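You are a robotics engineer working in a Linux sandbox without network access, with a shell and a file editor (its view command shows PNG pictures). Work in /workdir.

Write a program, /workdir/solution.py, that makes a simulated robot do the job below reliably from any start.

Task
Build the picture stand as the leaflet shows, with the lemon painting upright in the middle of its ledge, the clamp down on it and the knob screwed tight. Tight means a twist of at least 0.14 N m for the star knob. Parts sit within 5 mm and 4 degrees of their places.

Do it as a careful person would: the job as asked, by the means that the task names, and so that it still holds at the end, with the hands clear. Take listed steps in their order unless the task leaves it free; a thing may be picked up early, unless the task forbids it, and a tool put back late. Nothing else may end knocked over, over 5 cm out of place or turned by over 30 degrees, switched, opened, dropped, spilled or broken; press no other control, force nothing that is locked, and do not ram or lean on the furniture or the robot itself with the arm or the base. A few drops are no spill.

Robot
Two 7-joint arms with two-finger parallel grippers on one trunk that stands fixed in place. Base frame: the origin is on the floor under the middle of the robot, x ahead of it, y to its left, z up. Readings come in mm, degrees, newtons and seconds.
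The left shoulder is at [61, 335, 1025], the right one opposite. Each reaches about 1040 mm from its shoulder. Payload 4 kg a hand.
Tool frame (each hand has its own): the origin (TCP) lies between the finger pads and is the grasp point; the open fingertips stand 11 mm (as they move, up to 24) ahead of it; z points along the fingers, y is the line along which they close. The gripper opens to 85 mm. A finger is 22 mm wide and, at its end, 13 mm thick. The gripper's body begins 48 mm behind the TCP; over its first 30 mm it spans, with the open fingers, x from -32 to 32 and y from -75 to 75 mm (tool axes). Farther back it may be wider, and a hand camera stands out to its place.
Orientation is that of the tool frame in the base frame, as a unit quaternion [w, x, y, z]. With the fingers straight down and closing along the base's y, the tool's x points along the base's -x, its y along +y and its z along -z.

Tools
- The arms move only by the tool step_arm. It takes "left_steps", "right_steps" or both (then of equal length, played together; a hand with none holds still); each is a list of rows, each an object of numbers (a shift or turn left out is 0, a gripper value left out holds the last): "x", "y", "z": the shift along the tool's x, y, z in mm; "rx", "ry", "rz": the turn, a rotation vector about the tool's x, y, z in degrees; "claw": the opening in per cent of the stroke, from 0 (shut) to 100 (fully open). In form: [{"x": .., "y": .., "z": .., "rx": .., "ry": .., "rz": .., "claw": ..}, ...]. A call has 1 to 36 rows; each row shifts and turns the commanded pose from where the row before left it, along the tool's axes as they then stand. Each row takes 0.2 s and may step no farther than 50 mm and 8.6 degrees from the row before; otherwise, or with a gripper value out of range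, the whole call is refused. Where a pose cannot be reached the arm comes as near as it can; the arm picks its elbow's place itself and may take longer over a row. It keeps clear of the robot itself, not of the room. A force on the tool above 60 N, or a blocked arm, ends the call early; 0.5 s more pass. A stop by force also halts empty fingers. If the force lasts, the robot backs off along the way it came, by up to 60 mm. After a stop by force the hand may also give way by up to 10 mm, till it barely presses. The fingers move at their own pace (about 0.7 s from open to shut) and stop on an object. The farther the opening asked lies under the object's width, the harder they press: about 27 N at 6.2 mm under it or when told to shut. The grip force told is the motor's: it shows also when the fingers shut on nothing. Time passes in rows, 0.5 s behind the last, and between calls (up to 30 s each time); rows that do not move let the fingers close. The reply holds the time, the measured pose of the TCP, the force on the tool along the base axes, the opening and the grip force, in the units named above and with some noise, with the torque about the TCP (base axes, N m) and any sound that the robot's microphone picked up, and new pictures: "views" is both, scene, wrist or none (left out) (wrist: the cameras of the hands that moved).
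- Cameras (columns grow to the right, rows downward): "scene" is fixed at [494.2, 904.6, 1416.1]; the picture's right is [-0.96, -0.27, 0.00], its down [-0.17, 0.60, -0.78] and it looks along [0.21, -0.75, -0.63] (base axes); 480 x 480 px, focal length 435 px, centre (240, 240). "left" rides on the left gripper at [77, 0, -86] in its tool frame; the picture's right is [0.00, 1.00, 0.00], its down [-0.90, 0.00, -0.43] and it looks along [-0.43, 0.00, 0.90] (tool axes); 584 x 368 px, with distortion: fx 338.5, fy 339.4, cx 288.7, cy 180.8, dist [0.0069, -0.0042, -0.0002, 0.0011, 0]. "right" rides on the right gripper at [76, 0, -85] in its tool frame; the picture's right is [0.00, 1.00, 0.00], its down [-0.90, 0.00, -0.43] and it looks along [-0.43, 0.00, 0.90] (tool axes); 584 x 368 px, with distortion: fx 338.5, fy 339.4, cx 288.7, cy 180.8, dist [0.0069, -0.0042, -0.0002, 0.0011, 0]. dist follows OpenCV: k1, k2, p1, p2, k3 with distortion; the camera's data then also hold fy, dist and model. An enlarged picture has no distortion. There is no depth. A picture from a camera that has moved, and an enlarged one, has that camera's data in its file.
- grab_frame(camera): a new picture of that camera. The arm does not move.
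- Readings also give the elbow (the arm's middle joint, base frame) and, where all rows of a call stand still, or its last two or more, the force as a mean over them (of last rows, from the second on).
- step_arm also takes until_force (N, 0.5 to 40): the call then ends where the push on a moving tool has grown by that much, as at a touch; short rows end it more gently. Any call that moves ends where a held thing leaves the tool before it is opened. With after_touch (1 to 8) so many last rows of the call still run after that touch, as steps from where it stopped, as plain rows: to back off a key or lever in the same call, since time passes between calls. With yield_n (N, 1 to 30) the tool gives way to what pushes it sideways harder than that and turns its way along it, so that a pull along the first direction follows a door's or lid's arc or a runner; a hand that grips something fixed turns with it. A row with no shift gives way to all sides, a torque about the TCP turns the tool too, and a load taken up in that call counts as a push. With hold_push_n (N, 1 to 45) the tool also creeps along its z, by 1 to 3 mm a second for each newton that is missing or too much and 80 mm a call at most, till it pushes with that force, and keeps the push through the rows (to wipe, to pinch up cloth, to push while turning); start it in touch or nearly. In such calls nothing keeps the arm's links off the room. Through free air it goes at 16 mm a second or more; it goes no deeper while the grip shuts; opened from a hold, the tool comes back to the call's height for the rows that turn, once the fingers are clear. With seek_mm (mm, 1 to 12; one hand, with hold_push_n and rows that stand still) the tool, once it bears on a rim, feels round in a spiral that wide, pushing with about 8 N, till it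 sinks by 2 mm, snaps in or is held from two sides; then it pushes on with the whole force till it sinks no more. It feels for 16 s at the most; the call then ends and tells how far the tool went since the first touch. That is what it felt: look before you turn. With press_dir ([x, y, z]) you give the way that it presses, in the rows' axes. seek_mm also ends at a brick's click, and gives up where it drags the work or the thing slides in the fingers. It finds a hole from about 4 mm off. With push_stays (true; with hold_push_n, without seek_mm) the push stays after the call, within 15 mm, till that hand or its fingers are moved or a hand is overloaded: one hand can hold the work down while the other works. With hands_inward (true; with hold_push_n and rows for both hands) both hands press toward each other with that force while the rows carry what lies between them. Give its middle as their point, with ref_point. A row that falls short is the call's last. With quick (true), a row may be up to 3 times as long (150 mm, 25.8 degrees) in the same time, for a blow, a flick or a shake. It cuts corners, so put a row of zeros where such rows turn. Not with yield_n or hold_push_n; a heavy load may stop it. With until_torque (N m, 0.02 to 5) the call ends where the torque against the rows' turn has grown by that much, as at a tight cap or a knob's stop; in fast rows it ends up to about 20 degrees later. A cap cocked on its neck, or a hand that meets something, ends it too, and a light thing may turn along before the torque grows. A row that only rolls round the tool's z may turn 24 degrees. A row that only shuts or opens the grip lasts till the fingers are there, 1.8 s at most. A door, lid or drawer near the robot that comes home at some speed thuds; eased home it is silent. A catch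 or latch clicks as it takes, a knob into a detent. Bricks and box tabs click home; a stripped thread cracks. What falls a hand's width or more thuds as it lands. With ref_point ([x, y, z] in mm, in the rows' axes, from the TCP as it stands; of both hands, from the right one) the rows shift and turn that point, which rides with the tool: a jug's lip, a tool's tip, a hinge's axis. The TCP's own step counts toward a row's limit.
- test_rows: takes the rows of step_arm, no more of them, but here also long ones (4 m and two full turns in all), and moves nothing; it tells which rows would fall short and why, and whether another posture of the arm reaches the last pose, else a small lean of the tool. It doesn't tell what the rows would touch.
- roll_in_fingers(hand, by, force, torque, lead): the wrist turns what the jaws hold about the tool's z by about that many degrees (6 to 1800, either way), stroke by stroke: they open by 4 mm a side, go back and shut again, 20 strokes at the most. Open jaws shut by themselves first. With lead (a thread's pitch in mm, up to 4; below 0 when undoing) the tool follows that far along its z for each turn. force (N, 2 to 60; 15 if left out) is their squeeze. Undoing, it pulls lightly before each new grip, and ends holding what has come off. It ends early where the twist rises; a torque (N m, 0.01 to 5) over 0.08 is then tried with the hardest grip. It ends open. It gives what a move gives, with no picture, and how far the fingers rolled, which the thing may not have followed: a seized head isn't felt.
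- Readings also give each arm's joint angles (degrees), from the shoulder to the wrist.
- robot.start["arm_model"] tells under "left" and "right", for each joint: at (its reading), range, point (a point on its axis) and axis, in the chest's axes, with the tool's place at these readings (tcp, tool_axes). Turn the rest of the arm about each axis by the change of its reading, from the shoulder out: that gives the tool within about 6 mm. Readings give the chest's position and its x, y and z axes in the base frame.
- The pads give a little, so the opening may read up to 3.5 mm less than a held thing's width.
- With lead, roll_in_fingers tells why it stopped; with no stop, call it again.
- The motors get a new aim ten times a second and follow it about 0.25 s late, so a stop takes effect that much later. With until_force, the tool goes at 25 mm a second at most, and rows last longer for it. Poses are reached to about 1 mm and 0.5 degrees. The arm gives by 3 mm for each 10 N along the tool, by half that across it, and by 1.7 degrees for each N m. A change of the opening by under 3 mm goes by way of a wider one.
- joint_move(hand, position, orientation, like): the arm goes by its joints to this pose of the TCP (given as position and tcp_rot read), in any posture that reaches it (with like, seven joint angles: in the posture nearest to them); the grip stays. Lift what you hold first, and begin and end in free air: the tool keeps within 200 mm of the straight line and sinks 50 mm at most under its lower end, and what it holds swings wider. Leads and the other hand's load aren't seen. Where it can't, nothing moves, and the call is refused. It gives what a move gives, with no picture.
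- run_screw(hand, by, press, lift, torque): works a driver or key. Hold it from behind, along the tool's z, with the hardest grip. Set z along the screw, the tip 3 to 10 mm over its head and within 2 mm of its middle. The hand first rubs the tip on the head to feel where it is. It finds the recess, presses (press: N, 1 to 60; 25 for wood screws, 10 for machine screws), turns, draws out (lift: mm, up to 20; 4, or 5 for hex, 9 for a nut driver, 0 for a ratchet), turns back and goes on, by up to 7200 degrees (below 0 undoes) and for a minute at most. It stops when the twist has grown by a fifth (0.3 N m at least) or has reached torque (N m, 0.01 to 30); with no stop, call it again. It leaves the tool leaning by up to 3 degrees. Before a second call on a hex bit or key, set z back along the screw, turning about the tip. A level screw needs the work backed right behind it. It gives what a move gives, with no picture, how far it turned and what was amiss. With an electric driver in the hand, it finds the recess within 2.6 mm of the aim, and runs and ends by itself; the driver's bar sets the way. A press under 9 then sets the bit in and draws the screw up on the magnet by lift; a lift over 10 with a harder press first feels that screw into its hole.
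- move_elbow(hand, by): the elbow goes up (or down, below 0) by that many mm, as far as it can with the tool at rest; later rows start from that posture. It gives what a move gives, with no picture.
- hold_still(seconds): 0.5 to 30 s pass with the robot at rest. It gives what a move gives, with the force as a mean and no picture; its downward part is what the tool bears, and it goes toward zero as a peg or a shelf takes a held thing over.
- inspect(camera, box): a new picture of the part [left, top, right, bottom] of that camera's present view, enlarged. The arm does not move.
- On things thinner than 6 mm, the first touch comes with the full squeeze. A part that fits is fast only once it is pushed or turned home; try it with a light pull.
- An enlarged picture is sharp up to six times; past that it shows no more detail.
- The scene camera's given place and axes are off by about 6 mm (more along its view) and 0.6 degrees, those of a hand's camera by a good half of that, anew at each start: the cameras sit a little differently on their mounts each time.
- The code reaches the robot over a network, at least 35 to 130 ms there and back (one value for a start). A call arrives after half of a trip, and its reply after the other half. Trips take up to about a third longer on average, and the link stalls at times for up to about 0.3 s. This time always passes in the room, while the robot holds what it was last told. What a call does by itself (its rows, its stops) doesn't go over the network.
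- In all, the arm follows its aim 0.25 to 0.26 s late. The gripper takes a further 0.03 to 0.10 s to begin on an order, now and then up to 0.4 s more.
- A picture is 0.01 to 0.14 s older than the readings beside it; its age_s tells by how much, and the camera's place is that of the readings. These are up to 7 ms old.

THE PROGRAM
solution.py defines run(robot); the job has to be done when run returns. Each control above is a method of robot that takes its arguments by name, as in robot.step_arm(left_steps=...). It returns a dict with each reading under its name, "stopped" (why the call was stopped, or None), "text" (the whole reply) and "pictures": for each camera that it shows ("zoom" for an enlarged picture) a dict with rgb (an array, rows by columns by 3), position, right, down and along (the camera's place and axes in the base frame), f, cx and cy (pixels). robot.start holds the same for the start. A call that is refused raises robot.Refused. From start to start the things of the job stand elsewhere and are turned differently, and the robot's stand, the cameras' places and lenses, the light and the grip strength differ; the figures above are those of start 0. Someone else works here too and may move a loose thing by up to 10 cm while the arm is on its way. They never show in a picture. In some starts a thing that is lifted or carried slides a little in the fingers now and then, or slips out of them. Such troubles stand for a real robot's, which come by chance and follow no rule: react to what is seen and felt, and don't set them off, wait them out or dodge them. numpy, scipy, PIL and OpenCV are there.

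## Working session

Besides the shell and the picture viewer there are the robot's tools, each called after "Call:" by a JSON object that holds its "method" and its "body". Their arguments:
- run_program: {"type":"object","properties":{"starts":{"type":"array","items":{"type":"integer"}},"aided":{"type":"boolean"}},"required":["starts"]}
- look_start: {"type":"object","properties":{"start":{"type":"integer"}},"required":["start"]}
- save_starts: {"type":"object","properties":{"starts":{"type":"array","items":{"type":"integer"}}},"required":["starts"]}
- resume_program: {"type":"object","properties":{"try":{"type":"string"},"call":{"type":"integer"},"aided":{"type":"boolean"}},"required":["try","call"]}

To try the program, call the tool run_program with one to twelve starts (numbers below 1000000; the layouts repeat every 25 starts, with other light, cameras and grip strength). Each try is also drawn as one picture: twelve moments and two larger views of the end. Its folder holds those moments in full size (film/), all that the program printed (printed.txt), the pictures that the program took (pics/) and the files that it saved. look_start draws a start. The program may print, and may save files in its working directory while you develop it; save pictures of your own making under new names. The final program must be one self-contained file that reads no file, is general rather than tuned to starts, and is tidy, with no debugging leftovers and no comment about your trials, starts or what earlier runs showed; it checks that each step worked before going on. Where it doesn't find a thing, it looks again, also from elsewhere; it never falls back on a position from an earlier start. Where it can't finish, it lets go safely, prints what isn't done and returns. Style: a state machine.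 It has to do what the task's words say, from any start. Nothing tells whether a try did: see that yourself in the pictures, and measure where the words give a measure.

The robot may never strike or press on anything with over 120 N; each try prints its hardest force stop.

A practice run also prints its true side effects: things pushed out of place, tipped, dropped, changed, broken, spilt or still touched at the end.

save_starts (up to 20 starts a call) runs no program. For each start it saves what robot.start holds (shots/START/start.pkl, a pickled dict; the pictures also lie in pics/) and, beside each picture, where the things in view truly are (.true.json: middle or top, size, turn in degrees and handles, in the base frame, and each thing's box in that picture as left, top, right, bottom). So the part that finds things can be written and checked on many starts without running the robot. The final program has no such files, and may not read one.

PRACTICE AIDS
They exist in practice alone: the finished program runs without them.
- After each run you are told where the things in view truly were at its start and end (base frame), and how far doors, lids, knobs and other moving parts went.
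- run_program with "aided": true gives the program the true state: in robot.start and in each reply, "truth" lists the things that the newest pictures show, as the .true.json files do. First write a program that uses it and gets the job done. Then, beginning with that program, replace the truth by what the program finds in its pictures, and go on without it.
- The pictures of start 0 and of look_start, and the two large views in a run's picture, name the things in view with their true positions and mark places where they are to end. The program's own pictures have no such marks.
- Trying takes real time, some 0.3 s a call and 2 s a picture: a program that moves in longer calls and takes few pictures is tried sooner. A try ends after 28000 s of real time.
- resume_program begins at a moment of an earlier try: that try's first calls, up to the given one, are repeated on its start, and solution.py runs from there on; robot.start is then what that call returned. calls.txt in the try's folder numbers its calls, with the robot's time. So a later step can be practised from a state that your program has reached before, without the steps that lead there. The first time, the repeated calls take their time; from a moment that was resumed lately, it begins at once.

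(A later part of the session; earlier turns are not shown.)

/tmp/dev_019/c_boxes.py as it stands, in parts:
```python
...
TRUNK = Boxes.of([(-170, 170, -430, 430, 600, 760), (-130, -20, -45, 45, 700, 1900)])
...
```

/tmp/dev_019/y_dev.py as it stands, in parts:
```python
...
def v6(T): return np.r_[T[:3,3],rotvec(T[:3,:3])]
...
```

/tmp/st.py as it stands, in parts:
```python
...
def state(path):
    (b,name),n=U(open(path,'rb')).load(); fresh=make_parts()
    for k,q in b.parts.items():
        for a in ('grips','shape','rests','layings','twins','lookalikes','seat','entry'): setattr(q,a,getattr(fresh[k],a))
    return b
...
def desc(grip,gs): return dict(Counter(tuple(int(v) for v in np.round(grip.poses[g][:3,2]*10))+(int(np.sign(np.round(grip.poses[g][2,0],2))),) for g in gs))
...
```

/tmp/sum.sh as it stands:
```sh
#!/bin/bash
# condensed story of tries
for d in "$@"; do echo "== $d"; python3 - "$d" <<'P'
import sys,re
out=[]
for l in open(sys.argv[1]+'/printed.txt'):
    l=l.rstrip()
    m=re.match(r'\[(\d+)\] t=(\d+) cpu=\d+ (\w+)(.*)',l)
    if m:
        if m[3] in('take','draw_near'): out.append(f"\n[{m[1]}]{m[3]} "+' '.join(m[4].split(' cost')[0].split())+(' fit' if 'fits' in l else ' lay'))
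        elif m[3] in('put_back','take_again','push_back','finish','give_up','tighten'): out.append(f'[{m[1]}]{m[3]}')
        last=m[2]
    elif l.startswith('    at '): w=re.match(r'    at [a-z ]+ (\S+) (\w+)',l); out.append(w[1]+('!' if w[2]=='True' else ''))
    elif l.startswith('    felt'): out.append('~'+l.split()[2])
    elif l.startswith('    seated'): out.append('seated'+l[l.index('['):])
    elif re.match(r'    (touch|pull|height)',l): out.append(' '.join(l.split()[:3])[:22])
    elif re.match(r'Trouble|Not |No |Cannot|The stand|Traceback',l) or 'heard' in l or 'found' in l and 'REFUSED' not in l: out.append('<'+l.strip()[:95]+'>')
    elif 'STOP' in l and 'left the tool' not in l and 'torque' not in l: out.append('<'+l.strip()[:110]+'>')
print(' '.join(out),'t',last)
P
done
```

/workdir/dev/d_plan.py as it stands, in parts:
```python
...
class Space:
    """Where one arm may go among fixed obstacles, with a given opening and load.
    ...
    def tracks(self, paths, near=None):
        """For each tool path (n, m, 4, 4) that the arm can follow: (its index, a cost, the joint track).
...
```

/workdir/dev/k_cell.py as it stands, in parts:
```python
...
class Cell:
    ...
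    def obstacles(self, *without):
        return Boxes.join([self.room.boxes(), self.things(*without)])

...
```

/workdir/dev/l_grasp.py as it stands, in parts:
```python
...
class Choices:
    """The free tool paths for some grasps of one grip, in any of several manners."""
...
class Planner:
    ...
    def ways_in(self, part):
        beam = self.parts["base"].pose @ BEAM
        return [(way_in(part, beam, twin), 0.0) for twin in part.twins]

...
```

```bash
cd /workdir; export OPENBLAS_NUM_THREADS=1; cat dev/d_plan.py dev/b_kin.py; cat > /tmp/w1.py <<'E'
exec(open('/tmp/st.py').read())
def why(b,name,pose=None):
    c=b.cell; pl=b.planner; p=b.parts[name]; pose=p.pose if pose is None else pose
    for arm in c.arms:
        sp=Space(arm.kin,c.obstacles(p),TRUNK)
        for grip in p.grips:
            al=np.arange(len(grip.cost))
            take=Choices(sp,grip.poses,grip.width,[(partial(taking,pose),0.0)],al,grip.width+14); put=Choices(sp,grip.poses,grip.width,[(partial(putting,w),0) for w,_ in pl.ways_in(p)],al,grip.width+14)
            both=np.intersect1d(take.grasp,put.grasp)
            print(arm.name,grip.width,len(al),'\n take',desc(grip,set(take.grasp)),'\n put',desc(grip,set(put.grasp)),'\n both',desc(grip,both))
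            pt=put.tracks(np.unique(put.grasp)); print(' all put tracks',desc(grip,pt), min([v[0] for v in pt.values()],default=None))
            if len(both): print(' tracks put',desc(grip,put.tracks(both)),'take',desc(grip,take.tracks(both)))
E
cat > /tmp/t20.py <<'E'
exec(open('/tmp/w1.py').read())
b=state('runs/023_start7/s_choose_move_209.pkl')
for n,p in b.parts.items(): print(n,None if p.pose is None else v6(p.pose).round(1))
why(b,'left post')
E
python3 /tmp/t20.py
```

```text
# ---------------------------------------------------------- motion planning

SWIVELS = np.arange(-90.0, 91.0, 15.0)
JOINT_COST = np.array([1.0, 1.0, 0.7, 0.8, 0.6, 0.7, 0.45])


class Space:
    """Where one arm may go among fixed obstacles, with a given opening and load.

    The brink is the least x that the tool should keep to.
    """

    def __init__(self, kin, obstacles, robot, opening=85.0, load=None):
        self.kin, self.obstacles, self.robot = kin, obstacles, robot
        self.hand = hand_boxes(opening)
        self.tool = self.hand if load is None else Boxes.join([self.hand, load])
        self.above_table = obstacles.some(obstacles.centre[:, 2] > TABLE_HEIGHT)
        self.brink = -np.inf

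    def clearance(self, q, cap=40.0, with_tool=True):
        """Room in mm; the links and the rest of the robot get an extra margin."""
        q = np.atleast_2d(q)
        if len(q) > 300:
            return np.concatenate([self.clearance(q[i:i + 300], cap, with_tool) for i in range(0, len(q), 300)])
        T, points = self.kin.forward(q)
        limbs, tool = limb_boxes(self.kin, points), self.tool.at(T)
        outer = Boxes(limbs.centre[:, :4], limbs.axes[:, :4], limbs.half[:4], limbs.radius[:4])
        room = gap(Boxes.join([tool] * with_tool + [limbs.grown(8.0)]), self.obstacles, cap)
        room = np.minimum(room, gap(Boxes.join([tool, outer]), self.robot, cap + 15.0) - 15.0)
        room = np.minimum(room, 0.4 * (T[:, 0, 3] - self.brink))
        shoulder, upper = points[:, 1:2], points[:, 3:4] - points[:, 1:2]
        along = np.clip(((tool.centre - shoulder) * upper).sum(2, keepdims=True) / self.kin.upper ** 2, -0.7, 1)
        own = np.linalg.norm(tool.centre - shoulder - along * upper, axis=2)
        return np.minimum(room, (own - np.linalg.norm(self.tool.half, axis=1) - 70.0).min(1))

    def within_reach(self, poses):
        wrist = poses[:, :3, 3] - self.kin.hand * poses[:, :3, 2]
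        return np.linalg.norm(wrist - self.kin.shoulder, axis=1) < self.kin.upper + self.kin.fore - 5.0

    def postures(self, poses, margin=6.0):
        """All postures for poses (n, 4, 4) as (index of the pose, joints, swivel, flip)."""
        index, swivel, flip = (g.ravel() for g in np.meshgrid(np.arange(len(poses)), SWIVELS, (1.0, -1.0)))
        ok = self.within_reach(poses)[index]
        index, swivel, flip = index[ok], swivel[ok], flip[ok]
        q = self.kin.inverse(poses[index], swivel, flip) if len(index) else np.zeros((0, 7))
        ok = self.kin.margin(q) > margin
        return index[ok], q[ok], swivel[ok], flip[ok]

    def follow(self, q, poses):
        """Joint tracks (n, m, 7) along poses (n, m, 4, 4) with least joint motion; nan if lost."""
        q, track = q.copy(), []
        for k in range(poses.shape[1]):
            for _ in range(3):
                T = self.kin.forward(q)[0]
                w = Rotation.from_matrix(poses[:, k, :3, :3] @ T[:, :3, :3].transpose(0, 2, 1)).as_rotvec()
                e = np.concatenate([poses[:, k, :3, 3] - T[:, :3, 3], 300.0 * w], 1)
                J = self.kin.jacobian(q)
                Jt = J.transpose(0, 2, 1)
                q = q + np.degrees(Jt @ np.linalg.solve(J @ Jt + 25.0 * np.eye(6), e[..., None]))[..., 0]
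            track.append(np.where(np.linalg.norm(e, axis=1, keepdims=True) < 2.0, q, np.nan))
        return np.stack(track, 1)

    def tracks(self, paths, near=None):
        """For each tool path (n, m, 4, 4) that the arm can follow: (its index, a cost, the joint track).

        Near holds a posture for each path that its track should stay close to.
        """
        if not len(paths):
            return []
        index, q, swivel, _ = self.postures(paths[:, 0], 8.0)
        if not len(q):
            return []
        track = np.concatenate([q[:, None], self.follow(q, paths[index, 1:])], 1)
        margin = self.kin.margin(track).min(1)
        cost = np.maximum(25.0 - margin, 0.0) + 0.12 * np.abs(swivel)
        cost += 0.3 * np.maximum(20.0 - np.abs(track[..., 5]).min(1), 0.0)
        cost += 0.1 * np.abs(np.diff(track, axis=1)).max(2).sum(1)
        if near is not None:
            cost += 0.12 * np.linalg.norm((q - near[index]) * JOINT_COST, axis=1)
        found = []
        for i in np.unique(index[margin > 6.0]):
            rows = np.flatnonzero((index == i) & (margin > 6.0))
            for row in rows[np.argsort(cost[rows])][:8]:
                room = self.clearance(track[row, ::2], 30.0, False).min()
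                if room > 8.0 and self.clearance(q[row], 10.0)[0] > 6.0:
                    found.append((i, cost[row] + 0.5 * (30.0 - room), track[row]))
                    if room > 25.0:
                        break
        return found

    def segment_free(self, a, b, need):
        steps = max(2, int(np.abs(b - a) @ (0.5, 0.5, 0.4, 0.4, 0.25, 0.25, 0.15)) + 2)
        q = np.linspace(a, b, steps)
        return all((self.clearance(part, 30.0) >= need(part)).all()
                   for part in (q[::4], q[2::4], q[1::2]) if len(part))

    def room_needed(self, start, goal, room=22.0):
        """The room to ask for at postures on a way; it grows from what the way's ends have."""
        ends = np.array([start, goal])
        have = np.minimum(self.clearance(ends) - 1.5, room)
        return lambda q: np.minimum((have + 0.6 * np.abs(q[:, None] - ends).max(2)).min(1), room)

    def arches(self, start, goal, point, rng, count=900):
        """Joint paths that take a point of the tool along arches over the straight line, and that point's places."""
        t = np.linspace(0.0, 1.0, int(np.clip(np.abs(goal - start).max() / 40.0 + 3.5, 4, 7)))[:, None]
        t_warped = t ** np.exp(rng.uniform(-0.5, 0.5, (count, 1, 1)))
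        bulge = np.sin(np.pi * t).clip(0.0) ** 0.6 * rng.uniform(0.0, 1.0, (count, 1, 1))
        a, b = self.kin.forward(np.array([start, goal]))[0][:, :3] @ np.r_[point, 1.0]
        places = a + t * (b - a) + bulge * rng.uniform((-200.0, -200.0, -80.0), (120.0, 200.0, 320.0), (count, 1, 3))
        q = (start + t_warped * (goal - start) + 25.0 * bulge * rng.normal(size=(count, 1, 7))).reshape(-1, 7)
        for _ in range(8):
            T, points, axes = self.kin.forward(q, True)
            reached = T[:, :3] @ np.r_[point, 1.0]
            Jt = np.cross(axes, reached[:, None] - points[:, :7])
            miss = (places.reshape(-1, 3) - reached)[..., None]
            q = q + np.degrees(Jt @ np.linalg.solve(Jt.transpose(0, 2, 1) @ Jt + 1e4 * np.eye(3), miss))[..., 0]
        q = q.reshape(count, -1, 7)
        ok = self.kin.margin(q[:, 1:-1]).min(1) > 5.0
        return q[ok], reached.reshape(count, -1, 3)[ok]

    def carrying(self, start, goal, point, risk, rng):
        """Joint waypoints that carry the point by a short way of little risk, or None."""
        need = self.room_needed(start, goal)
        paths, places = self.arches(start, goal, point, rng)
        cost = (np.linalg.norm(np.diff(places, axis=1), axis=2) * risk(places[:, 1:], places[:, :-1])).sum(1)
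        cost += 2.0 * np.linalg.norm(np.diff(paths, axis=1) * JOINT_COST, axis=2).sum(1)
        paths = paths[np.argsort(cost)]
        for batch in np.split(paths, np.arange(40, len(paths), 40)) if len(paths) else ():
            q = np.concatenate([batch[:, 1:-1], (batch[:, 1:] + batch[:, :-1]) / 2], 1).reshape(-1, 7)
            for path in batch[(self.clearance(q, 30.0) >= need(q)).reshape(len(batch), -1).all(1)]:
                if all(self.segment_free(a, b, need) for a, b in zip(path, path[1:])):
                    return [*path[1:-1], goal]
        return None

    def route(self, start, goal, rng, straight=True):
        """A list of joint waypoints from start to goal, or None."""
        need = self.room_needed(start, goal)
        if straight and self.segment_free(start, goal, need):
            return [goal]
        path = self.detour(start, goal, rng, need) or self.grow_trees(start, goal, rng, need)
        if path is None or len(path) == 3:
            return path and path[1:]
        i, short = 0, []
        while i < len(path) - 1:
            i = next(j for j in range(len(path) - 1, i, -1)
                     if j == i + 1 or self.segment_free(path[i], path[j], need))
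            short.append(path[i])
        return short

    def detour(self, start, goal, rng, need):
        spread = np.array([25.0, 25.0, 25.0, 25.0, 25.0, 25.0, 20.0]) * rng.uniform(0.3, 1.5, (400, 1))
        via = start + rng.uniform(0.0, 1.0, (400, 1)) * (goal - start) + spread * rng.normal(size=(400, 7))
        via = via[self.kin.margin(via) > 5.0]
        via = via[self.clearance(via) >= 35.0]
        cost = sum(np.linalg.norm((via - q) * JOINT_COST, axis=1) for q in (start, goal))
        for q in via[np.argsort(cost)[:40]]:
            if self.segment_free(start, q, need) and self.segment_free(q, goal, need):
                return [start, q, goal]
        return None

    def grow_trees(self, start, goal, rng, need):
        trees = [([start], [-1]), ([goal], [-1])]
        low = np.maximum(np.minimum(start, goal) - 70.0, self.kin.low + 5.0)
        high = np.minimum(np.maximum(start, goal) + 70.0, self.kin.high - 5.0)

        def extend(tree, target):
            i = int(np.argmin(np.linalg.norm((np.array(tree[0]) - target) * JOINT_COST, axis=1)))
            d = target - tree[0][i]
            q = tree[0][i] + d * min(1.0, 25.0 / (np.linalg.norm(d * JOINT_COST) + 1e-9))
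            if not self.segment_free(tree[0][i], q, need):
                return None
            tree[0].append(q)
            tree[1].append(i)
            return q

        def branch(tree):
            i = len(tree[0]) - 1
            while i >= 0:
                yield tree[0][i]
                i = tree[1][i]

        for k in range(1200):
            q = extend(trees[k % 2], rng.uniform(low, high))
            while q is not None:
                reached = extend(trees[1 - k % 2], q)
                if reached is None:
                    break
                if np.allclose(reached, q):
                    return list(branch(trees[0]))[::-1] + list(branch(trees[1]))[1:]
        return None

    def legs(self, a, b):
        """Cuts a joint segment till the tool stays near the straight line on each leg."""
        p = self.kin.forward(np.linspace(a, b, 13))[0][:, :3, 3]
        astray = np.linalg.norm(p - np.linspace(p[0], p[-1], 13), axis=1).max()
        if astray < 110.0 and p[:, 2].min() > min(p[0, 2], p[-1, 2]) - 25.0:
            return [b]
        middle = (a + b) / 2
        return self.legs(a, middle) + self.legs(middle, b)


# -------------------------------------------------------------- kinematics

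def spin(angle, about_z):
    c, s = np.cos(angle), np.sin(angle)
    R = np.zeros(angle.shape + (3, 3))
    i, j, k = (0, 1, 2) if about_z else (2, 0, 1)
    R[..., i, i] = R[..., j, j] = c
    R[..., j, i], R[..., i, j], R[..., k, k] = s, -s, 1.0
    return R


def euler_zyz(R, sign):
    b = sign * np.arccos(np.clip(R[:, 2, 2], -1, 1))
    a = np.arctan2(sign * R[:, 1, 2], sign * R[:, 0, 2])
    c = np.arctan2(sign * R[:, 2, 1], -sign * R[:, 2, 0])
    return a, b, c


class Kinematics:
    """A z-y-z-y-z-y-z arm; its spare freedom is the elbow's swivel angle."""

    def __init__(self, model, chest):
        T, points, axes = np.eye(4), [], []
        for p, a, at in zip(model["point"], model["axis"], model["at"]):
            points.append(apply(T, p))
            axes.append(T[:3, :3] @ unit(a))
            R = rot(unit(a), -at)
            T = T @ frame(np.array(p) - R @ p, R)
        points = np.array(points + [apply(T, model["tcp"])]) + chest
        self.root, self.links = points[0], np.diff(points, axis=0)
        self.sign = np.array([np.sign(a[1] + a[2]) for a in axes])
        self.tool = np.round(T[:3, :3] @ np.array(model["tool_axes"]).T)
        self.low, self.high = np.array(model["range"], float).T
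        self.shoulder = np.array([*points[0, :2], points[1, 2]])
        self.upper, self.fore, self.hand = np.diff(points[[1, 3, 5, 7], 2])

    def forward(self, q, with_axes=False):
        """Tool poses (n, 4, 4) and joint points (n, 8, 3) for joint angles (n, 7)."""
        th = np.radians(np.atleast_2d(q)) * self.sign
        R = np.eye(3)
        points, axes = [np.tile(self.root, (len(th), 1))], []
        for i in range(7):
            R = R @ spin(th[:, i], i % 2 == 0)
            axes.append(R[:, :, 2 - i % 2] * self.sign[i])
            points.append(points[-1] + R @ self.links[i])
        T = np.tile(np.eye(4), (len(th), 1, 1))
        T[:, :3, :3], T[:, :3, 3] = R @ self.tool, points[-1]
        points = np.stack(points, 1)
        return (T, points, np.stack(axes, 1)) if with_axes else (T, points)

    def swivel_axes(self, wrist):
        u = unit(wrist - self.shoulder)
        up = unit(EZ - u * u[:, 2:])
        return u, up, np.cross(u, up)

    def swivel(self, q):
        points = self.forward(q)[1]
        _, up, side = self.swivel_axes(points[:, 5])
        e = points[:, 3] - self.shoulder
        return np.degrees(np.arctan2((e * side).sum(1), (e * up).sum(1)))

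    def inverse(self, T, swivel, flip):
        """Joint angles for poses (n, 4, 4), swivels and wrist flips; nan where out of reach."""
        psi = np.radians(swivel)[:, None]
        R = T[:, :3, :3] @ self.tool.T
        aim = T[:, :3, 3].copy()
        for _ in range(3):
            wrist = aim - self.hand * R[:, :, 2]
            d = np.linalg.norm(wrist - self.shoulder, axis=1, keepdims=True)
            d = np.clip(d, 150.0, self.upper + self.fore - 0.5)
            u, up, side = self.swivel_axes(wrist)
            a = (d * d + self.upper ** 2 - self.fore ** 2) / (2 * d)
            elbow = a * u + np.sqrt(self.upper ** 2 - a * a) * (np.cos(psi) * up + np.sin(psi) * side)
            z3, z5 = unit(elbow), unit(d * u - elbow)
            y = unit(np.cross(z3, z5))
            R3 = np.stack([np.cross(y, z3), y, z3], 2)
            bend = np.arccos(np.clip((z3 * z5).sum(1), -1, 1))
            R4 = R3 @ spin(bend, False)
            th = np.stack([*euler_zyz(R3, 1.0), bend,
                           *euler_zyz(R4.transpose(0, 2, 1) @ R, flip)], 1)
            q = np.degrees(th) * self.sign
            miss = T[:, :3, 3] - self.forward(q)[0][:, :3, 3]
            aim += miss
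        q[np.linalg.norm(miss, axis=1) > 3.0] = np.nan
        return q

    def margin(self, q):
        """Degrees to the nearest joint limit; a nearly straight elbow counts as one."""
        low = self.low + np.array([0, 0, 0, 12, 0, 0, 0])
        return np.nan_to_num(np.minimum(q - low, self.high - q).min(-1), nan=-99.0)

    def jacobian(self, q):
        T, points, axes = self.forward(q, True)
        lever = np.cross(axes, T[:, None, :3, 3] - points[:, :7])
        return np.concatenate([lever, axes * 300.0], 2).transpose(0, 2, 1)


base [629.1 150.6 740.    0.    0.  -90.2]
mast [600.6 150.7 758.7 -10.1  10.1 -89.4]
right post [599.9  60.6 758.6  -9.6   9.7 -89.8]
left post [660.9 374.1 748.  -87.8 -23.5  23.5]
ledge [ 585.9 -115.6  740.    -0.     0.   -90. ]
rail [808.4 595.3 740.    0.   -0.    6.1]
painting [ 840.7 -159.6  746.     0.    -0.  -123.3]
clamp [ 681.8  -44.7  756.4  -16.6 -118.8  118.8]
knob [ 727.2 -291.2  740.    -0.    -0.     6.5]
rest [ 840.7 -158.   740.     0.    -0.  -123.2]
block [ 695.4 -194.3  740.     0.    -0.    -0.2]
left 20.0 1058 
 take {(0, 10, 0, 1): 18, (0, 10, 0, -1): 18, (0, 10, -3, 1): 12, (0, 10, 3, 1): 12, (0, 10, -3, -1): 12, (0, 10, 3, -1): 12} 
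 put {(0, 10, 3, 1): 13, (0, -10, 3, 1): 13, (0, -9, -5, -1): 30, (0, -9, -5, 1): 30, (0, -7, -7, -1): 30, (0, -7, -7, 1): 28, (0, 7, -7, 1): 28, (0, 7, -7, -1): 30, (0, 9, -5, 1): 30, (0, 9, -5, -1): 30, (0, -5, -9, -1): 13, (0, -5, -9, 1): 15, (0, 5, -9, 1): 15, (0, 5, -9, -1): 13, (0, 9, 5, 1): 5, (0, -9, 5, 1): 5} 
 both {(0, 10, 3, 1): 4}
 all put tracks {(0, -9, -5, -1): 30, (0, -9, -5, 1): 30, (0, -7, -7, -1): 30, (0, -7, -7, 1): 28, (0, 7, -7, 1): 28, (0, 7, -7, -1): 30, (0, 9, -5, 1): 30, (0, 9, -5, -1): 30, (0, 10, 3, 1): 4, (0, -10, 3, 1): 4, (0, -5, -9, -1): 3, (0, -5, -9, 1): 3, (0, 5, -9, 1): 3, (0, 5, -9, -1): 3, (0, 9, 5, 1): 5, (0, -9, 5, 1): 5} 5.040784916813594
 tracks put {} take {(0, 10, 3, 1): 4}
left 16.0 1036 
 take {} 
 put {(10, 0, 0, 1): 28, (10, 0, -3, 1): 30, (9, 0, -5, -1): 30, (9, 0, -5, 1): 30, (7, 0, -7, -1): 30, (7, 0, -7, 1): 28, (-7, 0, -7, 1): 28, (-7, 0, -7, -1): 30, (-9, 0, -5, 1): 30, (-9, 0, -5, -1): 30, (-10, 0, -3, 1): 30, (-10, 0, 0, 1): 28, (10, 0, -3, -1): 25, (5, 0, -9, -1): 19, (5, 0, -9, 1): 21, (-5, 0, -9, 1): 21, (-5, 0, -9, -1): 19, (-10, 0, -3, -1): 25, (10, 0, 0, -1): 15, (-10, 0, 0, -1): 15, (10, 0, 3, 1): 10, (3, 0, -10, -1): 6, (3, 0, -10, 1): 4, (0, 0, -10, 0): 12, (-3, 0, -10, 1): 4, (-3, 0, -10, -1): 6, (-10, 0, 3, 1): 10} 
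 both {}
 all put tracks {(10, 0, -3, 1): 30, (9, 0, -5, -1): 30, (9, 0, -5, 1): 30, (7, 0, -7, -1): 30, (7, 0, -7, 1): 28, (-7, 0, -7, 1): 28, (-7, 0, -7, -1): 30, (-9, 0, -5, 1): 30, (-9, 0, -5, -1): 30, (-10, 0, -3, 1): 30, (10, 0, 0, 1): 25, (10, 0, -3, -1): 25, (5, 0, -9, -1): 19, (5, 0, -9, 1): 21, (-5, 0, -9, 1): 21, (-5, 0, -9, -1): 19, (-10, 0, -3, -1): 25, (-10, 0, 0, 1): 25, (10, 0, 0, -1): 15, (-10, 0, 0, -1): 15, (3, 0, -10, -1): 6, (3, 0, -10, 1): 4, (0, 0, -10, 0): 12, (-3, 0, -10, 1): 4, (-3, 0, -10, -1): 6} 1.401110297834228
right 20.0 1058 
 take {} 
 put {(0, 10, 0, 1): 30, (0, 10, 3, 1): 30, (0, -10, 3, 1): 30, (0, -10, 0, 1): 30, (0, -10, -3, -1): 30, (0, -10, -3, 1): 30, (0, -9, -5, -1): 30, (0, -9, -5, 1): 30, (0, -7, -7, -1): 30, (0, -7, -7, 1): 28, (0, 7, -7, 1): 28, (0, 7, -7, -1): 30, (0, 9, -5, 1): 30, (0, 9, -5, -1): 30, (0, 10, -3, 1): 30, (0, 10, -3, -1): 30, (0, 10, 0, -1): 25, (0, -10, 0, -1): 25, (0, 10, 3, -1): 15, (0, -10, 3, -1): 15, (0, 9, 5, 1): 5, (0, -9, 5, 1): 5} 
 both {}
 all put tracks {(0, 10, 0, 1): 30, (0, -10, 0, 1): 30, (0, -10, -3, -1): 30, (0, -10, -3, 1): 30, (0, -9, -5, -1): 30, (0, -9, -5, 1): 30, (0, -7, -7, -1): 25, (0, -7, -7, 1): 23, (0, 7, -7, 1): 23, (0, 7, -7, -1): 25, (0, 9, -5, 1): 30, (0, 9, -5, -1): 30, (0, 10, -3, 1): 30, (0, 10, -3, -1): 30, (0, 10, 0, -1): 25, (0, 10, 3, 1): 21, (0, -10, 3, 1): 21, (0, -10, 0, -1): 25, (0, 10, 3, -1): 15, (0, -10, 3, -1): 15, (0, 9, 5, 1): 5, (0, -9, 5, 1): 5} 1.1881915336600806
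right 16.0 1036 
 take {} 
 put {} 
 both {}
 all put tracks {} None
```

```bash
cd /workdir; sed -n '/draw_near/,/^\[396\]/p' runs/023_start6/printed.txt | cut -c1-170 | head -70; ls runs/023_start6 | grep -v '^m' | tr '\n' ' '; cat dev/i_fit.py
```

```text
[323] t=633 cpu=127 draw_near painting right cost 47 w 17 grasp [ -0.   0. 169.] [ 0.  0. -1.] [ 863. -216.]
    [327] confirm painting 481 0.89 0.88 [-0.1 -0.5 -0.   0.   0.   0.2]
    [329] confirm painting 361 0.9 0.88 [-1.1 -0.2 -0.   0.  -0.  -0.1]
    [331] confirm painting 261 0.87 0.86 [ 0.   0.3 -0.   0.  -0.  -0.1]
    [347] confirm painting 552 0.13 0.11 [ 6.6  3.2 -0.   0.   0.   2.4]
Trouble: the painting is no longer where it was
[347] t=688 cpu=128 recover
[348] t=689 cpu=128 search
    [360] confirm base 1484 0.72 0.7 [ 0.3 -0.5  0.  -0.  -0.  -0. ]
    [360] confirm clamp 917 0.74 0.73 [ 0.   0.  -0.1  0.   0.3 -0. ]
    [360] confirm knob 459 0.64 0.64 [ 0.1  0.1 -0.  -0.   0.   0.6]
    [360] confirm block 685 0.51 0.43 [-1.1  0.1 -0.  -0.   0.   0.4]
    painting [0.58]
    [360] found painting [ 856. -223.  826.] up [ 0. -0.  1.]
[360] t=714 cpu=130 choose_move
[360] t=714 cpu=130 take painting left cost 66 w 17 grasp [-90.   0. 167.] [ 0.7  0.  -0.7] fits
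    [365] confirm painting 473 0.25 0.23 [ 0.1 -2.9 -0.   0.  -0.  -2.1]
Trouble: the painting is no longer where it was
[365] t=727 cpu=131 recover
[367] t=730 cpu=131 search
    [378] confirm base 722 0.77 0.74 [-0.4  0.1 -0.  -0.   0.  -0. ]
    [378] confirm clamp 988 0.73 0.71 [-0.1  0.   0.1 -0.  -0.1 -0. ]
    [378] confirm knob 399 0.63 0.57 [ 0.1 -0.4 -0.  -0.   0.   0.3]
    [378] confirm block 693 0.52 0.42 [-0.2 -0.1 -0.   0.   0.  -0.2]
    painting [0.58]
    [378] found painting [ 856. -223.  826.] up [0. 0. 1.]
[378] t=748 cpu=133 choose_move
[378] t=748 cpu=133 take painting left cost 66 w 17 grasp [-90.   0. 167.] [ 0.7  0.  -0.7] fits
    [383] confirm painting 482 0.26 0.23 [ 0.3 -2.9  0.   0.  -0.  -2.2]
Trouble: the painting is no longer where it was
[383] t=760 cpu=134 recover
[385] t=762 cpu=134 search
    [396] confirm base 713 0.78 0.76 [-0.  -0.1 -0.  -0.   0.   0. ]
    [396] confirm clamp 978 0.74 0.71 [-0.   0.  -0.1 -0.  -0.  -0. ]
    [396] confirm knob 398 0.62 0.56 [-0.   0.1 -0.  -0.   0.  -0.4]
    [396] confirm block 697 0.5 0.41 [ 0.  -0.1 -0.  -0.   0.  -0.1]
    painting [0.62]
    [396] found painting [ 855. -223.  826.] up [0. 0. 1.]
[396] t=781 cpu=135 choose_move
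c347_painting_0.jpg c365_painting_0.jpg c383_painting_0.jpg c401_painting_0.jpg c419_painting_0.jpg c437_painting_0.jpg c455_painting_0.jpg c473_painting_0.jpg calls.txt f360_painting_0.jpg f360_painting_1.jpg f360_painting_2.jpg f378_painting_0.jpg f378_painting_1.jpg f378_painting_2.jpg f396_painting_0.jpg f396_painting_1.jpg f396_painting_2.jpg f414_painting_0.jpg f414_painting_1.jpg f414_painting_2.jpg f432_painting_0.jpg f432_painting_1.jpg f432_painting_2.jpg f450_painting_0.jpg f450_painting_1.jpg f450_painting_2.jpg f468_painting_0.jpg f468_painting_1.jpg f468_painting_2.jpg film film.png pics printed.txt s_carry_122.pkl s_carry_172.pkl s_carry_233.pkl s_carry_280.pkl s_carry_42.pkl s_carry_72.pkl s_choose_move_108.pkl s_choose_move_157.pkl s_choose_move_211.pkl s_choose_move_267.pkl s_choose_move_32.pkl s_choose_move_323.pkl s_choose_move_360.pkl s_choose_move_378.pkl s_choose_move_396.pkl s_choose_move_414.pkl s_choose_move_432.pkl s_choose_move_450.pkl s_choose_move_468.pkl s_choose_move_61.pkl s_choose_site_32.pkl s_draw_near_323.pkl s_give_up_473.pkl s_insert_130.pkl s_insert_181.pkl s_insert_241.pkl s_insert_287.pkl s_insert_81.pkl s_recover_347.pkl s_recover_365.pkl s_recover_383.pkl s_recover_401.pkl s_recover_419.pkl s_recover_437.pkl s_recover_455.pkl s_search_32.pkl s_search_348.pkl s_search_367.pkl s_search_385.pkl s_search_403.pkl s_search_421.pkl s_search_439.pkl s_search_457.pkl s_search_61.pkl s_set_down_48.pkl s_survey_0.pkl s_take_108.pkl s_take_157.pkl s_take_211.pkl s_take_267.pkl s_take_32.pkl s_take_360.pkl s_take_378.pkl s_take_396.pkl s_take_414.pkl s_take_432.pkl s_take_450.pkl s_take_468.pkl s_take_61.pkl solution.py # ----------------------------------------------------------- model fitting

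def visible_edges(shape, T, picture, blockers, spacing=4.0):
    """Edge samples in view: model points, model tangents, whether outline, and length in mm."""
    camera = picture.pose
    eye = apply(inv(T), camera[:3, 3])
    pixel = np.linalg.norm(eye - shape.middle) / picture.f
    stride = max(1, int(spacing * pixel / 1.5))
    rows = shape.rows[stride // 2::stride]
    core, tangent, n1, n2, radius = rows[:, :3], rows[:, 3:6], rows[:, 6:9], rows[:, 9:12], rows[:, 12:13]
    view = unit(eye - core)
    f1, f2 = (view * n1).sum(1), (view * n2).sum(1)
    crease = (f1 > 0.06) & (f2 > 0.06)
    side = unit(np.cross(tangent, view))
    side *= np.sign((side * (n1 + n2)).sum(1, keepdims=True))
    normal = np.where(crease[:, None], unit(n1 + n2), side)
    points = core + radius * normal
    keep = np.maximum(f1, f2) > 0.0
    keep &= ~(crease & ((radius[:, 0] > 2.5) | ((n1 * n2).sum(1) > 0.5)))
    keep &= np.abs((tangent * view).sum(1)) < 0.95
    placed = apply(T, points)
    keep &= picture.inside(picture.project(placed, camera)[0], 5.0) & (placed[:, 2] > TABLE_HEIGHT + 3.5)
    index = np.flatnonzero(keep)
    index = index[~hidden(eye, points[index] + 1.2 * view[index], shape.boxes, 1.0)]
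    index = index[~hidden(camera[:3, 3], apply(T, points[index] + 1.2 * view[index]), blockers, 0.3)]
    return points[index], tangent[index], ~crease[index], rows[index, 13] * stride


def edge_candidates(picture, pixels, along, normals, reach):
    """Offsets in pixels and strengths of the three best edges across each sample."""
    offsets = np.arange(-reach - 3, reach + 4, dtype=float)
    spots = (pixels[:, None, None] + normals[:, None, None] * offsets[:, None]
             + along[:, None, None] * np.array([-3.0, -1.0, 1.0, 3.0])[:, None, None]).astype(np.float32)
    spots = spots.reshape(len(pixels), -1, 2)
    profile = cv2.remap(picture.tone, spots, None, cv2.INTER_LINEAR, borderMode=cv2.BORDER_REPLICATE)
    profile = profile.reshape(len(pixels), 4, -1, 3).mean(1)
    slope = (profile[:, 3:-1] - profile[:, 1:-3]) * 0.75 + (profile[:, 4:] - profile[:, :-4]) * 0.125
    chroma = slope - slope.mean(2, keepdims=True)
    g = np.sqrt((slope ** 2).mean(2) + 6.0 * (chroma ** 2).mean(2))
    left, middle, right = g[:, :-2], g[:, 1:-1], g[:, 2:]
    strength = np.where((middle >= left) & (middle > right), middle, 0.0)
    fine = offsets[3:-3] + 0.5 * (left - right) / np.minimum(left - 2 * middle + right, -1e-6)
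    best = np.argsort(-strength, 1)[:, :3]
    return np.take_along_axis(fine, best, 1), np.take_along_axis(strength, best, 1)


class Freedom:
    """A small unknown motion about a pivot frame; spread holds its six deviations (mm, degrees)."""

    def __init__(self, pivot, spread):
        self.pivot, self.spread = pivot, np.maximum(np.asarray(spread, float), 1e-3)
        self.back, self.x = np.linalg.inv(pivot), np.zeros(6)

    def change(self):
        return self.pivot @ frame(self.x[:3], rot(self.x[3:])) @ self.back

    def slopes(self, points, normals):
        lever = np.cross(points - self.pivot[:3, 3], normals)
        return np.c_[normals @ self.pivot[:3, :3], np.radians(lever) @ self.pivot[:3, :3]]


class Body:
    """A shape whose pose is fitted.

    Seen is the length of its edges in view and support the share that the pictures bear out;
    weakest is that share for the edges that fix it along its worst axis.
    """

    def __init__(self, shape, start, *freedoms):
        self.shape, self.start, self.freedoms = shape, start, freedoms
        self.support = self.weakest = self.seen = 0.0

    @property
    def pose(self):
        T = self.start
        for freedom in self.freedoms[::-1]:
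            T = freedom.change() @ T
        return T


class Evidence:
    """The edges found in one picture near where a body's pose predicts them."""

    def __init__(self, body, picture, wobble, blockers, reach):
        self.body, self.picture, self.wobble = body, picture, wobble
        T = wobble.change() @ body.pose
        self.points, tangents, outline, self.length = visible_edges(body.shape, T, picture, blockers)
        if len(self.points) < 4:
            return
        placed = apply(T, self.points)
        pixels, depth = picture.project(placed)
        along = unit(picture.project(apply(T, self.points + 0.5 * tangents))[0] - pixels)
        self.normals, self.scale = along[:, ::-1] * (1, -1), depth / picture.f
        span = int(np.clip(reach / np.median(self.scale), 3, 45))
        offsets, strength = edge_candidates(picture, pixels, along, self.normals, span)
        self.found = (pixels * self.normals).sum(1)[:, None] + offsets
        self.quality = strength ** 2 / (strength ** 2 + 0.025 ** 2) * (strength > 0.008)
        self.quality *= 0.5 + 0.5 * strength / (strength.max(1, keepdims=True) + 1e-6)
        self.sigma = np.hypot(np.where(outline, 0.2, 0.4), 0.35 * self.scale)
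        across = np.c_[self.normals, -(self.normals * (pixels - picture.centre)).sum(1) / picture.f]
        across = across @ picture.pose[:3, :3].T
        self.slopes = {f: f.slopes(placed, across) for f in (wobble, *body.freedoms)}
        self.counts = (self.length * np.where(outline, 1.0, 0.5))[:, None] * (across @ T[:3, :3]) ** 2

    def pull(self, slack):
        """Miss in mm, likeness and weight of each sample, with the candidates judged at the given slack."""
        pixels = self.picture.project(apply(self.wobble.change() @ self.body.pose, self.points))[0]
        miss = (self.found - (pixels * self.normals).sum(1)[:, None]) * self.scale[:, None]
        like = self.quality / (1.0 + (miss / np.hypot(slack, 1.5 * self.sigma)[:, None]) ** 2 / 2) ** 2
        best = like.argmax(1)[:, None]
        miss, like = (np.take_along_axis(v, best, 1)[:, 0] for v in (miss, like))
        return miss, like, like * self.length / 15.0 / (self.sigma ** 2 + 0.25 * slack ** 2)


def fit_bodies(bodies, pictures, hiders, reach=6.0):
    """Fits the bodies' freedoms to the pictures' edges; each viewpoint may be a little off."""
    wobbles = {}
    for picture in pictures:
        place = picture.pose[:3, 3]
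        same = [w for w in wobbles.values() if np.linalg.norm(w.pivot[:3, 3] - place) < 1.0]
        wobbles[picture] = same[0] if same else Freedom(picture.pose, (0.4, 0.4, 0.4, 0.07, 0.07, 0.07))
    freedoms = list(dict.fromkeys([f for body in bodies for f in body.freedoms] + list(wobbles.values())))
    slots = {f: np.arange(6 * k, 6 * k + 6) for k, f in enumerate(freedoms)}
    prior = np.concatenate([f.spread for f in freedoms]) ** -2.0
    for window in reach / 2.0 ** np.arange(np.ceil(np.log2(reach)) + 1):
        solids = {body: body.shape.boxes.at(body.pose) for body in bodies}
        evidence = [Evidence(body, picture, wobbles[picture], Boxes.join(
                        [picture.blockers, hiders] + [solids[b] for b in bodies if b is not body]), window + 0.5)
                    for body in bodies for picture in pictures]
        for slack in window * np.array([0.5, 0.35, 0.25, 0.2] if window > 1.0 else [0.4, 0.2, 0.0, 0.0]):
            H, g = np.diag(prior), -prior * np.concatenate([f.x for f in freedoms])
            tally = {body: np.zeros((2, 3)) for body in bodies}
            for item in (item for item in evidence if len(item.points) >= 4):
                miss, like, w = item.pull(slack)
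                J, where = np.hstack(list(item.slopes.values())), np.concatenate([slots[f] for f in item.slopes])
                H[np.ix_(where, where)] += (J.T * w) @ J
                g[where] += (J.T * w) @ miss
                tally[item.body] += like @ item.counts, item.counts.sum(0)
            step = np.linalg.solve(H, g)
            for f in freedoms:
                f.x = f.x + step[slots[f]]
    for body, (support, seen) in tally.items():
        body.support, body.seen = support.sum() / max(seen.sum(), 1.0), seen.sum()
        body.weakest = ((support + 3.0 * body.support) / (seen + 3.0)).min()
```

```bash
cd /workdir; cat mont.py | head -20; python3 - <<'E'
import cv2,numpy as np
d='runs/023_start6/'
ims=[cv2.imread(d+n) for n in ('c347_painting_0.jpg','c365_painting_0.jpg','f360_painting_0.jpg','f360_painting_1.jpg')]
M=np.vstack([np.hstack(ims[:2]),np.hstack(ims[2:])]); cv2.imwrite('/tmp/m.png',cv2.resize(M,None,fx=0.8,fy=0.8,interpolation=cv2.INTER_AREA))
E
```

```text
import sys
from PIL import Image, ImageDraw
def mont(files,out,cols=2,scale=1.0):
    ims=[Image.open(f).convert('RGB') for f in files]
    ims=[i.resize((int(i.width*scale),int(i.height*scale)),Image.LANCZOS) for i in ims]
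    w=max(i.width for i in ims);h=max(i.height for i in ims)
    rows=(len(ims)+cols-1)//cols
    M=Image.new('RGB',(w*cols,h*rows))
    for k,i in enumerate(ims):
        ImageDraw.Draw(i).text((3,3),'/'.join(files[k].split('/')[-3::2]),fill=(255,255,0))
        M.paste(i,((k%cols)*w,(k//cols)*h))
    M.save(out)
if __name__=='__main__':
    mont(sys.argv[4:],sys.argv[1],int(sys.argv[2]),float(sys.argv[3]))
```

View /tmp/m.png

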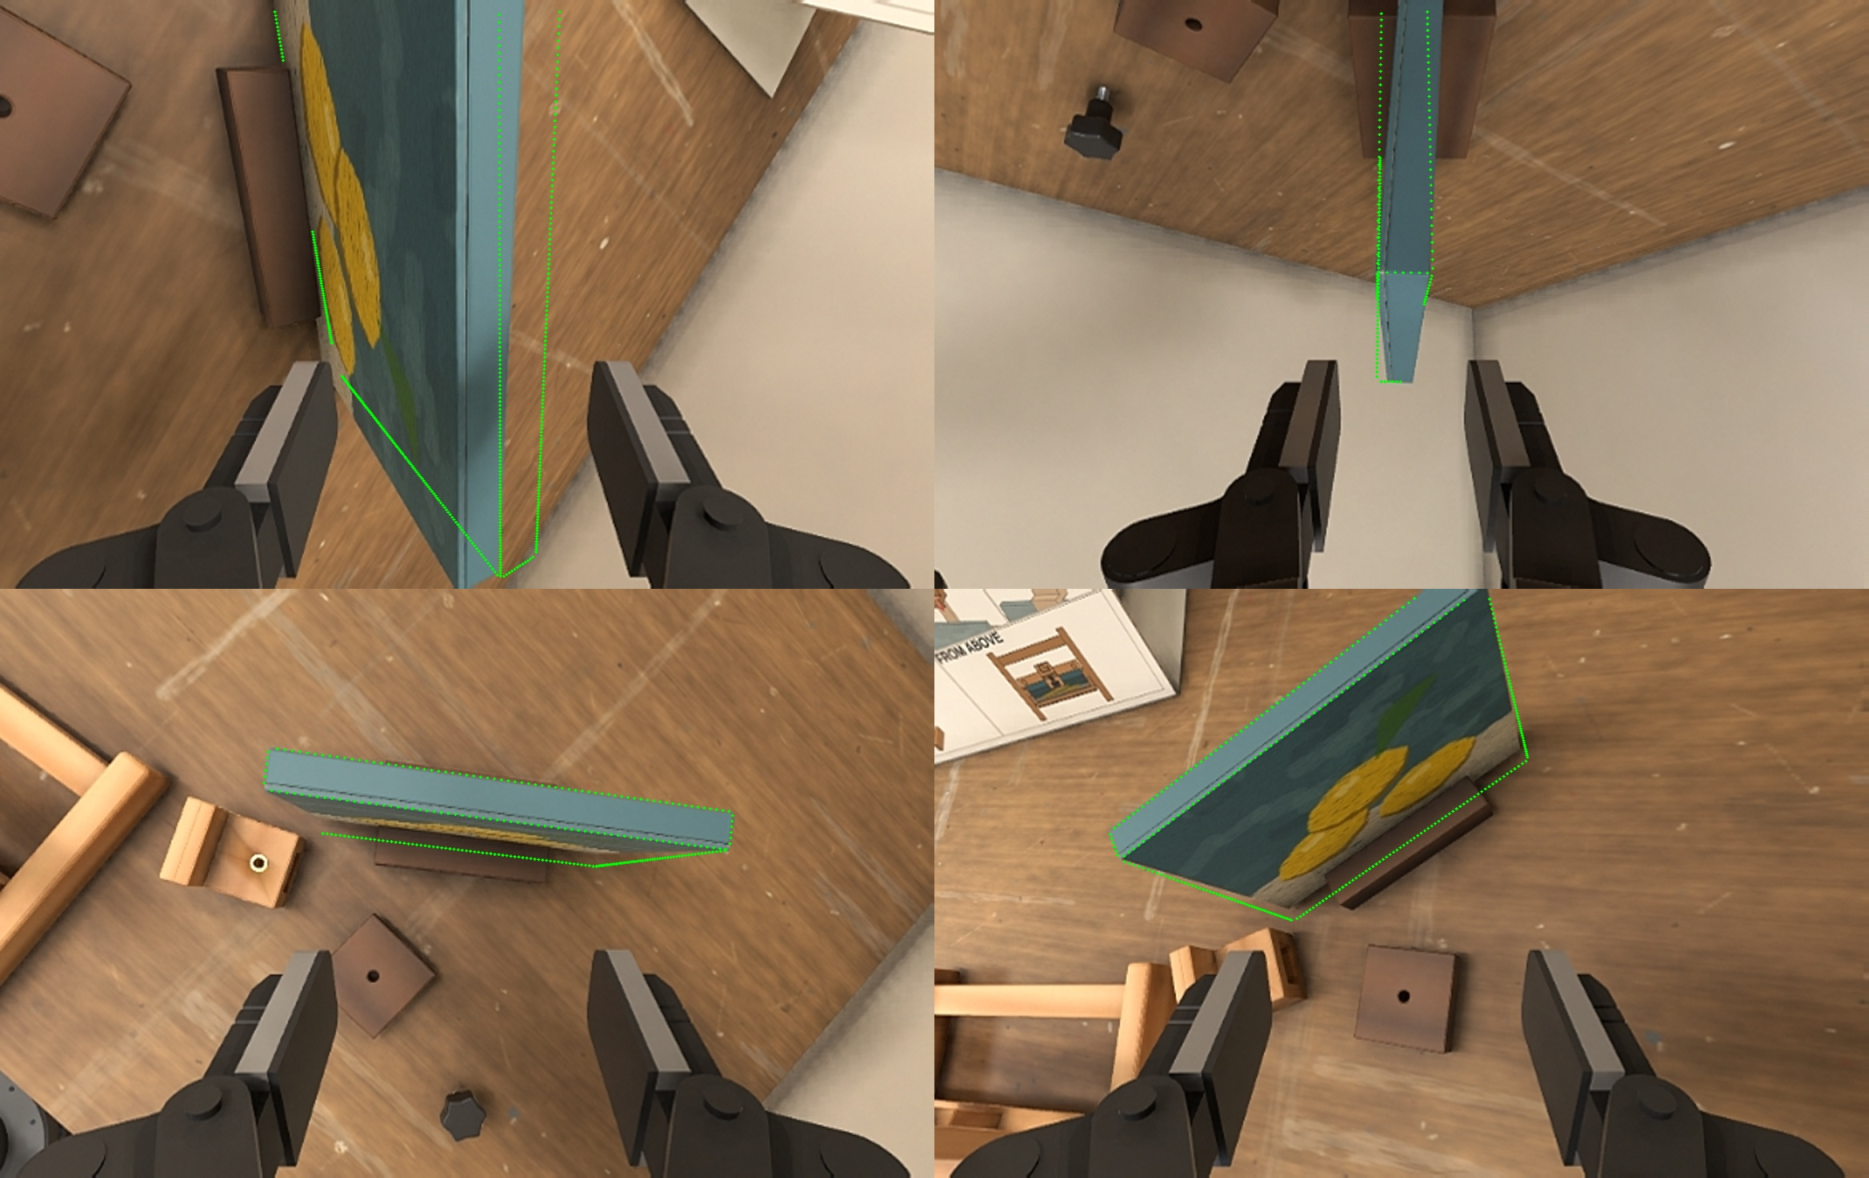

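```bash
cd /workdir; /tmp/sum.sh runs/023_start2 runs/023_start3 runs/023_start5 | cut -c1-700; grep -n -B8 -A4 "Trouble" runs/023_start3/printed.txt | cut -c1-220 | head -150
```

```text
== runs/023_start2

[32]take base right lay 
[62]take mast left fit 21.0 3.7 0.3! seated[2.7 0.9] 
[110]take right post left fit 20.9 3.4 0.3! seated[0.9 0.4] 
[160]take left post left fit 25.4! ~13.7 5.3 0.4 seated[0.6 0.1] 
[211]take ledge right lay 
[241]take ledge right fit 242.1 8.2 2.4 9.1 8.6 1.6 seated[0.5 0.3] 
[301]take rail left fit 106.7 28.0 24.7 12.0 4.8 0.7 seated[2.9 0.6] 
[357]draw_near painting right lay 
[383]take painting right fit 3.8 0.0 seated[1.5 1.2] 
[423]take clamp right lay 
[454]take clamp right fit 69.6 3.7 0.3! seated[2.8 1. ] 
[499]take knob right fit touch True -4.1 pull False -4.7 [543]tighten height -7.46 None height -9.84 None height -10.06 the [565]finish <The stand is built and the knob is tight> t 1232
== runs/023_start3

[33]take base right lay <Trouble: the base did not come up> <[56] found base [692. -68. 766.] up [0. 0. 1.]> 
[56]take base right lay <Trouble: the base did not come down on the table> 
[96]take mast left fit 27.5! ~18.4 3.8 0.1 seated[3.9 1.2] <Trouble: the mast is not seen at its place> 
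[153]take right post left fit 20.6 3.7 0.5 seated[0.7 0.8] 
[199]take left post left fit 21.3 3.2 0.2! seated[1.6 1. ] 
[248]take ledge right lay 
[279]take ledge right fit 242.0 2.3 0.5! seated[1.  0.3] 
[326]take rail left fit <Trouble: the rail did not come up> <[350] found rail [808. 358. 749.] up [-0. -0.  1.]> 
[350]take rail left fit 105.5 25.7 22.3 12.3 4.5 0.0 seated[2.4 1.1] 
[406]draw_near painting right lay 
[428]take painting right fit 2.6 0.1 seated[1.3 0.8] 
[470]take clamp right fit <Trouble: the clamp has slid in the fingers> 69.0 4.2 -0.5 seated[2.9 1.5] 
[523]take knob right fit touch False -3.9 pull False -4.6 [570]tighten height -6.92 None height -9.68 None height -10.41 the [592]push_back [601]finish <The stand is built and the knob is tight> t 1374
== runs/023_start5

[33]take clamp right lay <Trouble: the fingers stand at 54 mm on the clamp> 
[44]take clamp right lay 
[74]take mast left fit 19.7 3.0 0.0! seated[1.4 1. ] 
[117]take right post left fit 19.5 3.3 0.4! seated[0.6 0.5] 
[166]take left post left fit 26.6! ~19.9 3.3 -0.1 seated[1.  1.1] 
[216]take ledge right lay 
[248]take ledge left fit 242.7 4.9 0.3 seated[0.8 0.6] 
[293]take rail right fit 107.4 29.6 26.2 11.6 4.7 0.1 seated[1.9 0.8] 
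[350]draw_near painting right lay 
[376]take painting left fit 3.2 0.3! seated[1.1 1.3] 
[417]take clamp right fit 68.4 6.0 0.2 seated[2.3 1.1] 
[459]take knob left fit touch True -3.5 pull False -5.1 [507]tighten height -7.39 None height -9.39 None height -10.21 the [529]finish <The stand is built and the knob is tight> t 1227
18-site [645. -69.] -87 844 []
19-site [624. -77.] -97 856 []
20-[33] t=80 cpu=71 choose_move
21-[33] t=80 cpu=72 take base right cost 8 w 52 grasp [  2. -28.  39.] [-0.3 -0.2 -0.9] [630. -73.]
22-    [36] confirm base 940 0.84 0.79 [-0.3  0.3  0.   0.  -0.  -0. ]
23-    [38] confirm base 619 0.83 0.79 [-0.  -0.2  0.   0.   0.  -0. ]
24-    [40] confirm base 467 0.81 0.79 [-0.1  0.2 -0.   0.   0.   0. ]
25-   [43 step_arm] STOP stopped in row 9 (right hand): the held thing left the tool; the commanded pose is now the measured one
26:Trouble: the base did not come up
27-[43] t=129 cpu=72 recover
28-[46] t=136 cpu=72 search
29-    [56] confirm mast 1191 0.86 0.79 [-0.2 -0.   0.9 -0.   0.   0. ]
30-    [56] confirm right post 37 0.86 0.8 [-0.1 -0.  -0.1 -0.   0.1  0. ]
--
39-    [56] found base [692. -68. 766.] up [0. 0. 1.]
40-[56] t=156 cpu=78 choose_move
41-[56] t=156 cpu=78 take base right cost 8 w 52 grasp [  2. -28.  39.] [-0.3 -0.2 -0.9] [630. -73.]
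42-    [59] confirm base 947 0.84 0.76 [-0.1  0.3  0.   0.  -0.  -0. ]
43-    [61] confirm base 621 0.84 0.82 [ 0.1  0.  -0.   0.   0.   0. ]
44-    [63] confirm base 471 0.81 0.79 [-0.   0.2  0.   0.   0.   0. ]
45-[67] t=179 cpu=79 carry
46-[73] t=196 cpu=79 set_down
47:Trouble: the base did not come down on the table
48-[79] t=211 cpu=86 recover
49-[81] t=216 cpu=86 search
50-[81] t=216 cpu=86 choose_way
51-[81] t=216 cpu=86 carry
--
64-    [131] base 0.79 [0.2 0. 0.1]; HELD mast 1534 0.76 0.76 d[ 0.5 0.1 0.2 0.1 0.2 -0.2] at[ 0.1 -0.6 35.1 -0.3 -0.1 -0.2]
65-    at mast 27.5 True [-0.1  0.5  0.3]
66-    felt 0.8 18.4 [ 0.7  1.5 -1.3]
67-    at mast 3.8 False [0.4 4.  0.8]
68-    at mast 0.1 False [0.3 2.9 2.8]
69-    [140] base 0.82 [-0.1 -0.6 0.1]; HELD mast 867 0.74 0.45 d[-1.8 -0. -0.6 0.1 0.2 0.1] at[-0.1 -0.  1.9 0.3 0.1 0. ]
70-    [146] base 0.84 [ 0.1 -0.2 0. ]; mast 985 0.65 0.39 [ 0. -0.4 3.8 -1.1 -0.1 0.3]
71-    seated mast [3.9 1.2]
72:Trouble: the mast is not seen at its place
73-[146] t=316 cpu=94 recover
74-[147] t=318 cpu=94 search
75-    [153] base 0.74 [-0.3 -0.1 -0.1]
76-    [153] confirm mast 1343 0.67 0.64 [602.12 -72.89 758.33 -10.13  10.09 -89.67]
--
132-    [326] base 0.73 [-0.4 -0.1 -0. ]; ledge 1924 0.53 0.47 [-0.7 0.  0.7 0.2 -0.2 -0.1]
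133-    seated ledge [1.  0.3]
134-[326] t=676 cpu=153 choose_move
135-[326] t=676 cpu=153 take rail left cost 36 w 28 grasp [55.  0. 24.] [-0.9  0.  -0.5] fits
136-    [329] confirm rail 661 0.88 0.83 [-0.9 -1.  -0.   0.   0.  -0.3]
137-    [331] confirm rail 665 0.83 0.69 [-0.2  0.2 -0.  -0.   0.   0.1]
138-    [333] confirm rail 535 0.84 0.84 [-0.1 -0.3 -0.   0.   0.  -0. ]
139-   [336 step_arm] STOP stopped in row 9 (left hand): the held thing left the tool; the commanded pose is now the measured one
140:Trouble: the rail did not come up
141-[336] t=694 cpu=153 recover
142-[339] t=700 cpu=153 search
143-    [350] confirm base 741 0.84 0.73 [ 1.4 -0.5  0.   0.  -0.  -0. ]
144-    [350] confirm painting 146 0.82 0.78 [ 1.2 -1.1  0.  -0.  -0.  -1.1]
--
189-[470] t=949 cpu=188 take clamp right cost 34 w 50 grasp [  0. -17.  31.] [0.  1.  0.3] fits
190-    [474] confirm clamp 374 0.69 0.66 [ 1.1  0.   0.2 -0.  -0.3  0. ]
191-    [476] confirm clamp 384 0.7 0.64 [-0.3  0.   0.2  0.   0.1  0. ]
192-    [478] confirm clamp 258 0.71 0.67 [ 0.2  0.   0.1 -0.  -0.1  0. ]
193-[482] t=971 cpu=189 carry
194-    [487] base 0.77 [0. 0.1 0.1]; painting 373 0.89 0.89 [ 0.1 -0.2 0.1 -2. -0. -0.5]
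195-[492] t=993 cpu=190 insert
196-    [496] base 0.76 [-0.6 -0.2 0. ]; painting 370 0.87 0.86 [-0.1 -0.2 -0. -2.  0. -0.5]; HELD clamp 676 0.72 0.57 d[-3.8 0.1 9.4 0. -0.  0. ] at[ 0.9 10.3 119.8 -0.1 -0.1  0. ]
197:Trouble: the clamp has slid in the fingers
198-[496] t=994 cpu=191 recover
199-[497] t=998 cpu=191 search
200-[497] t=998 cpu=191 choose_way
201-[497] t=998 cpu=191 carry
```

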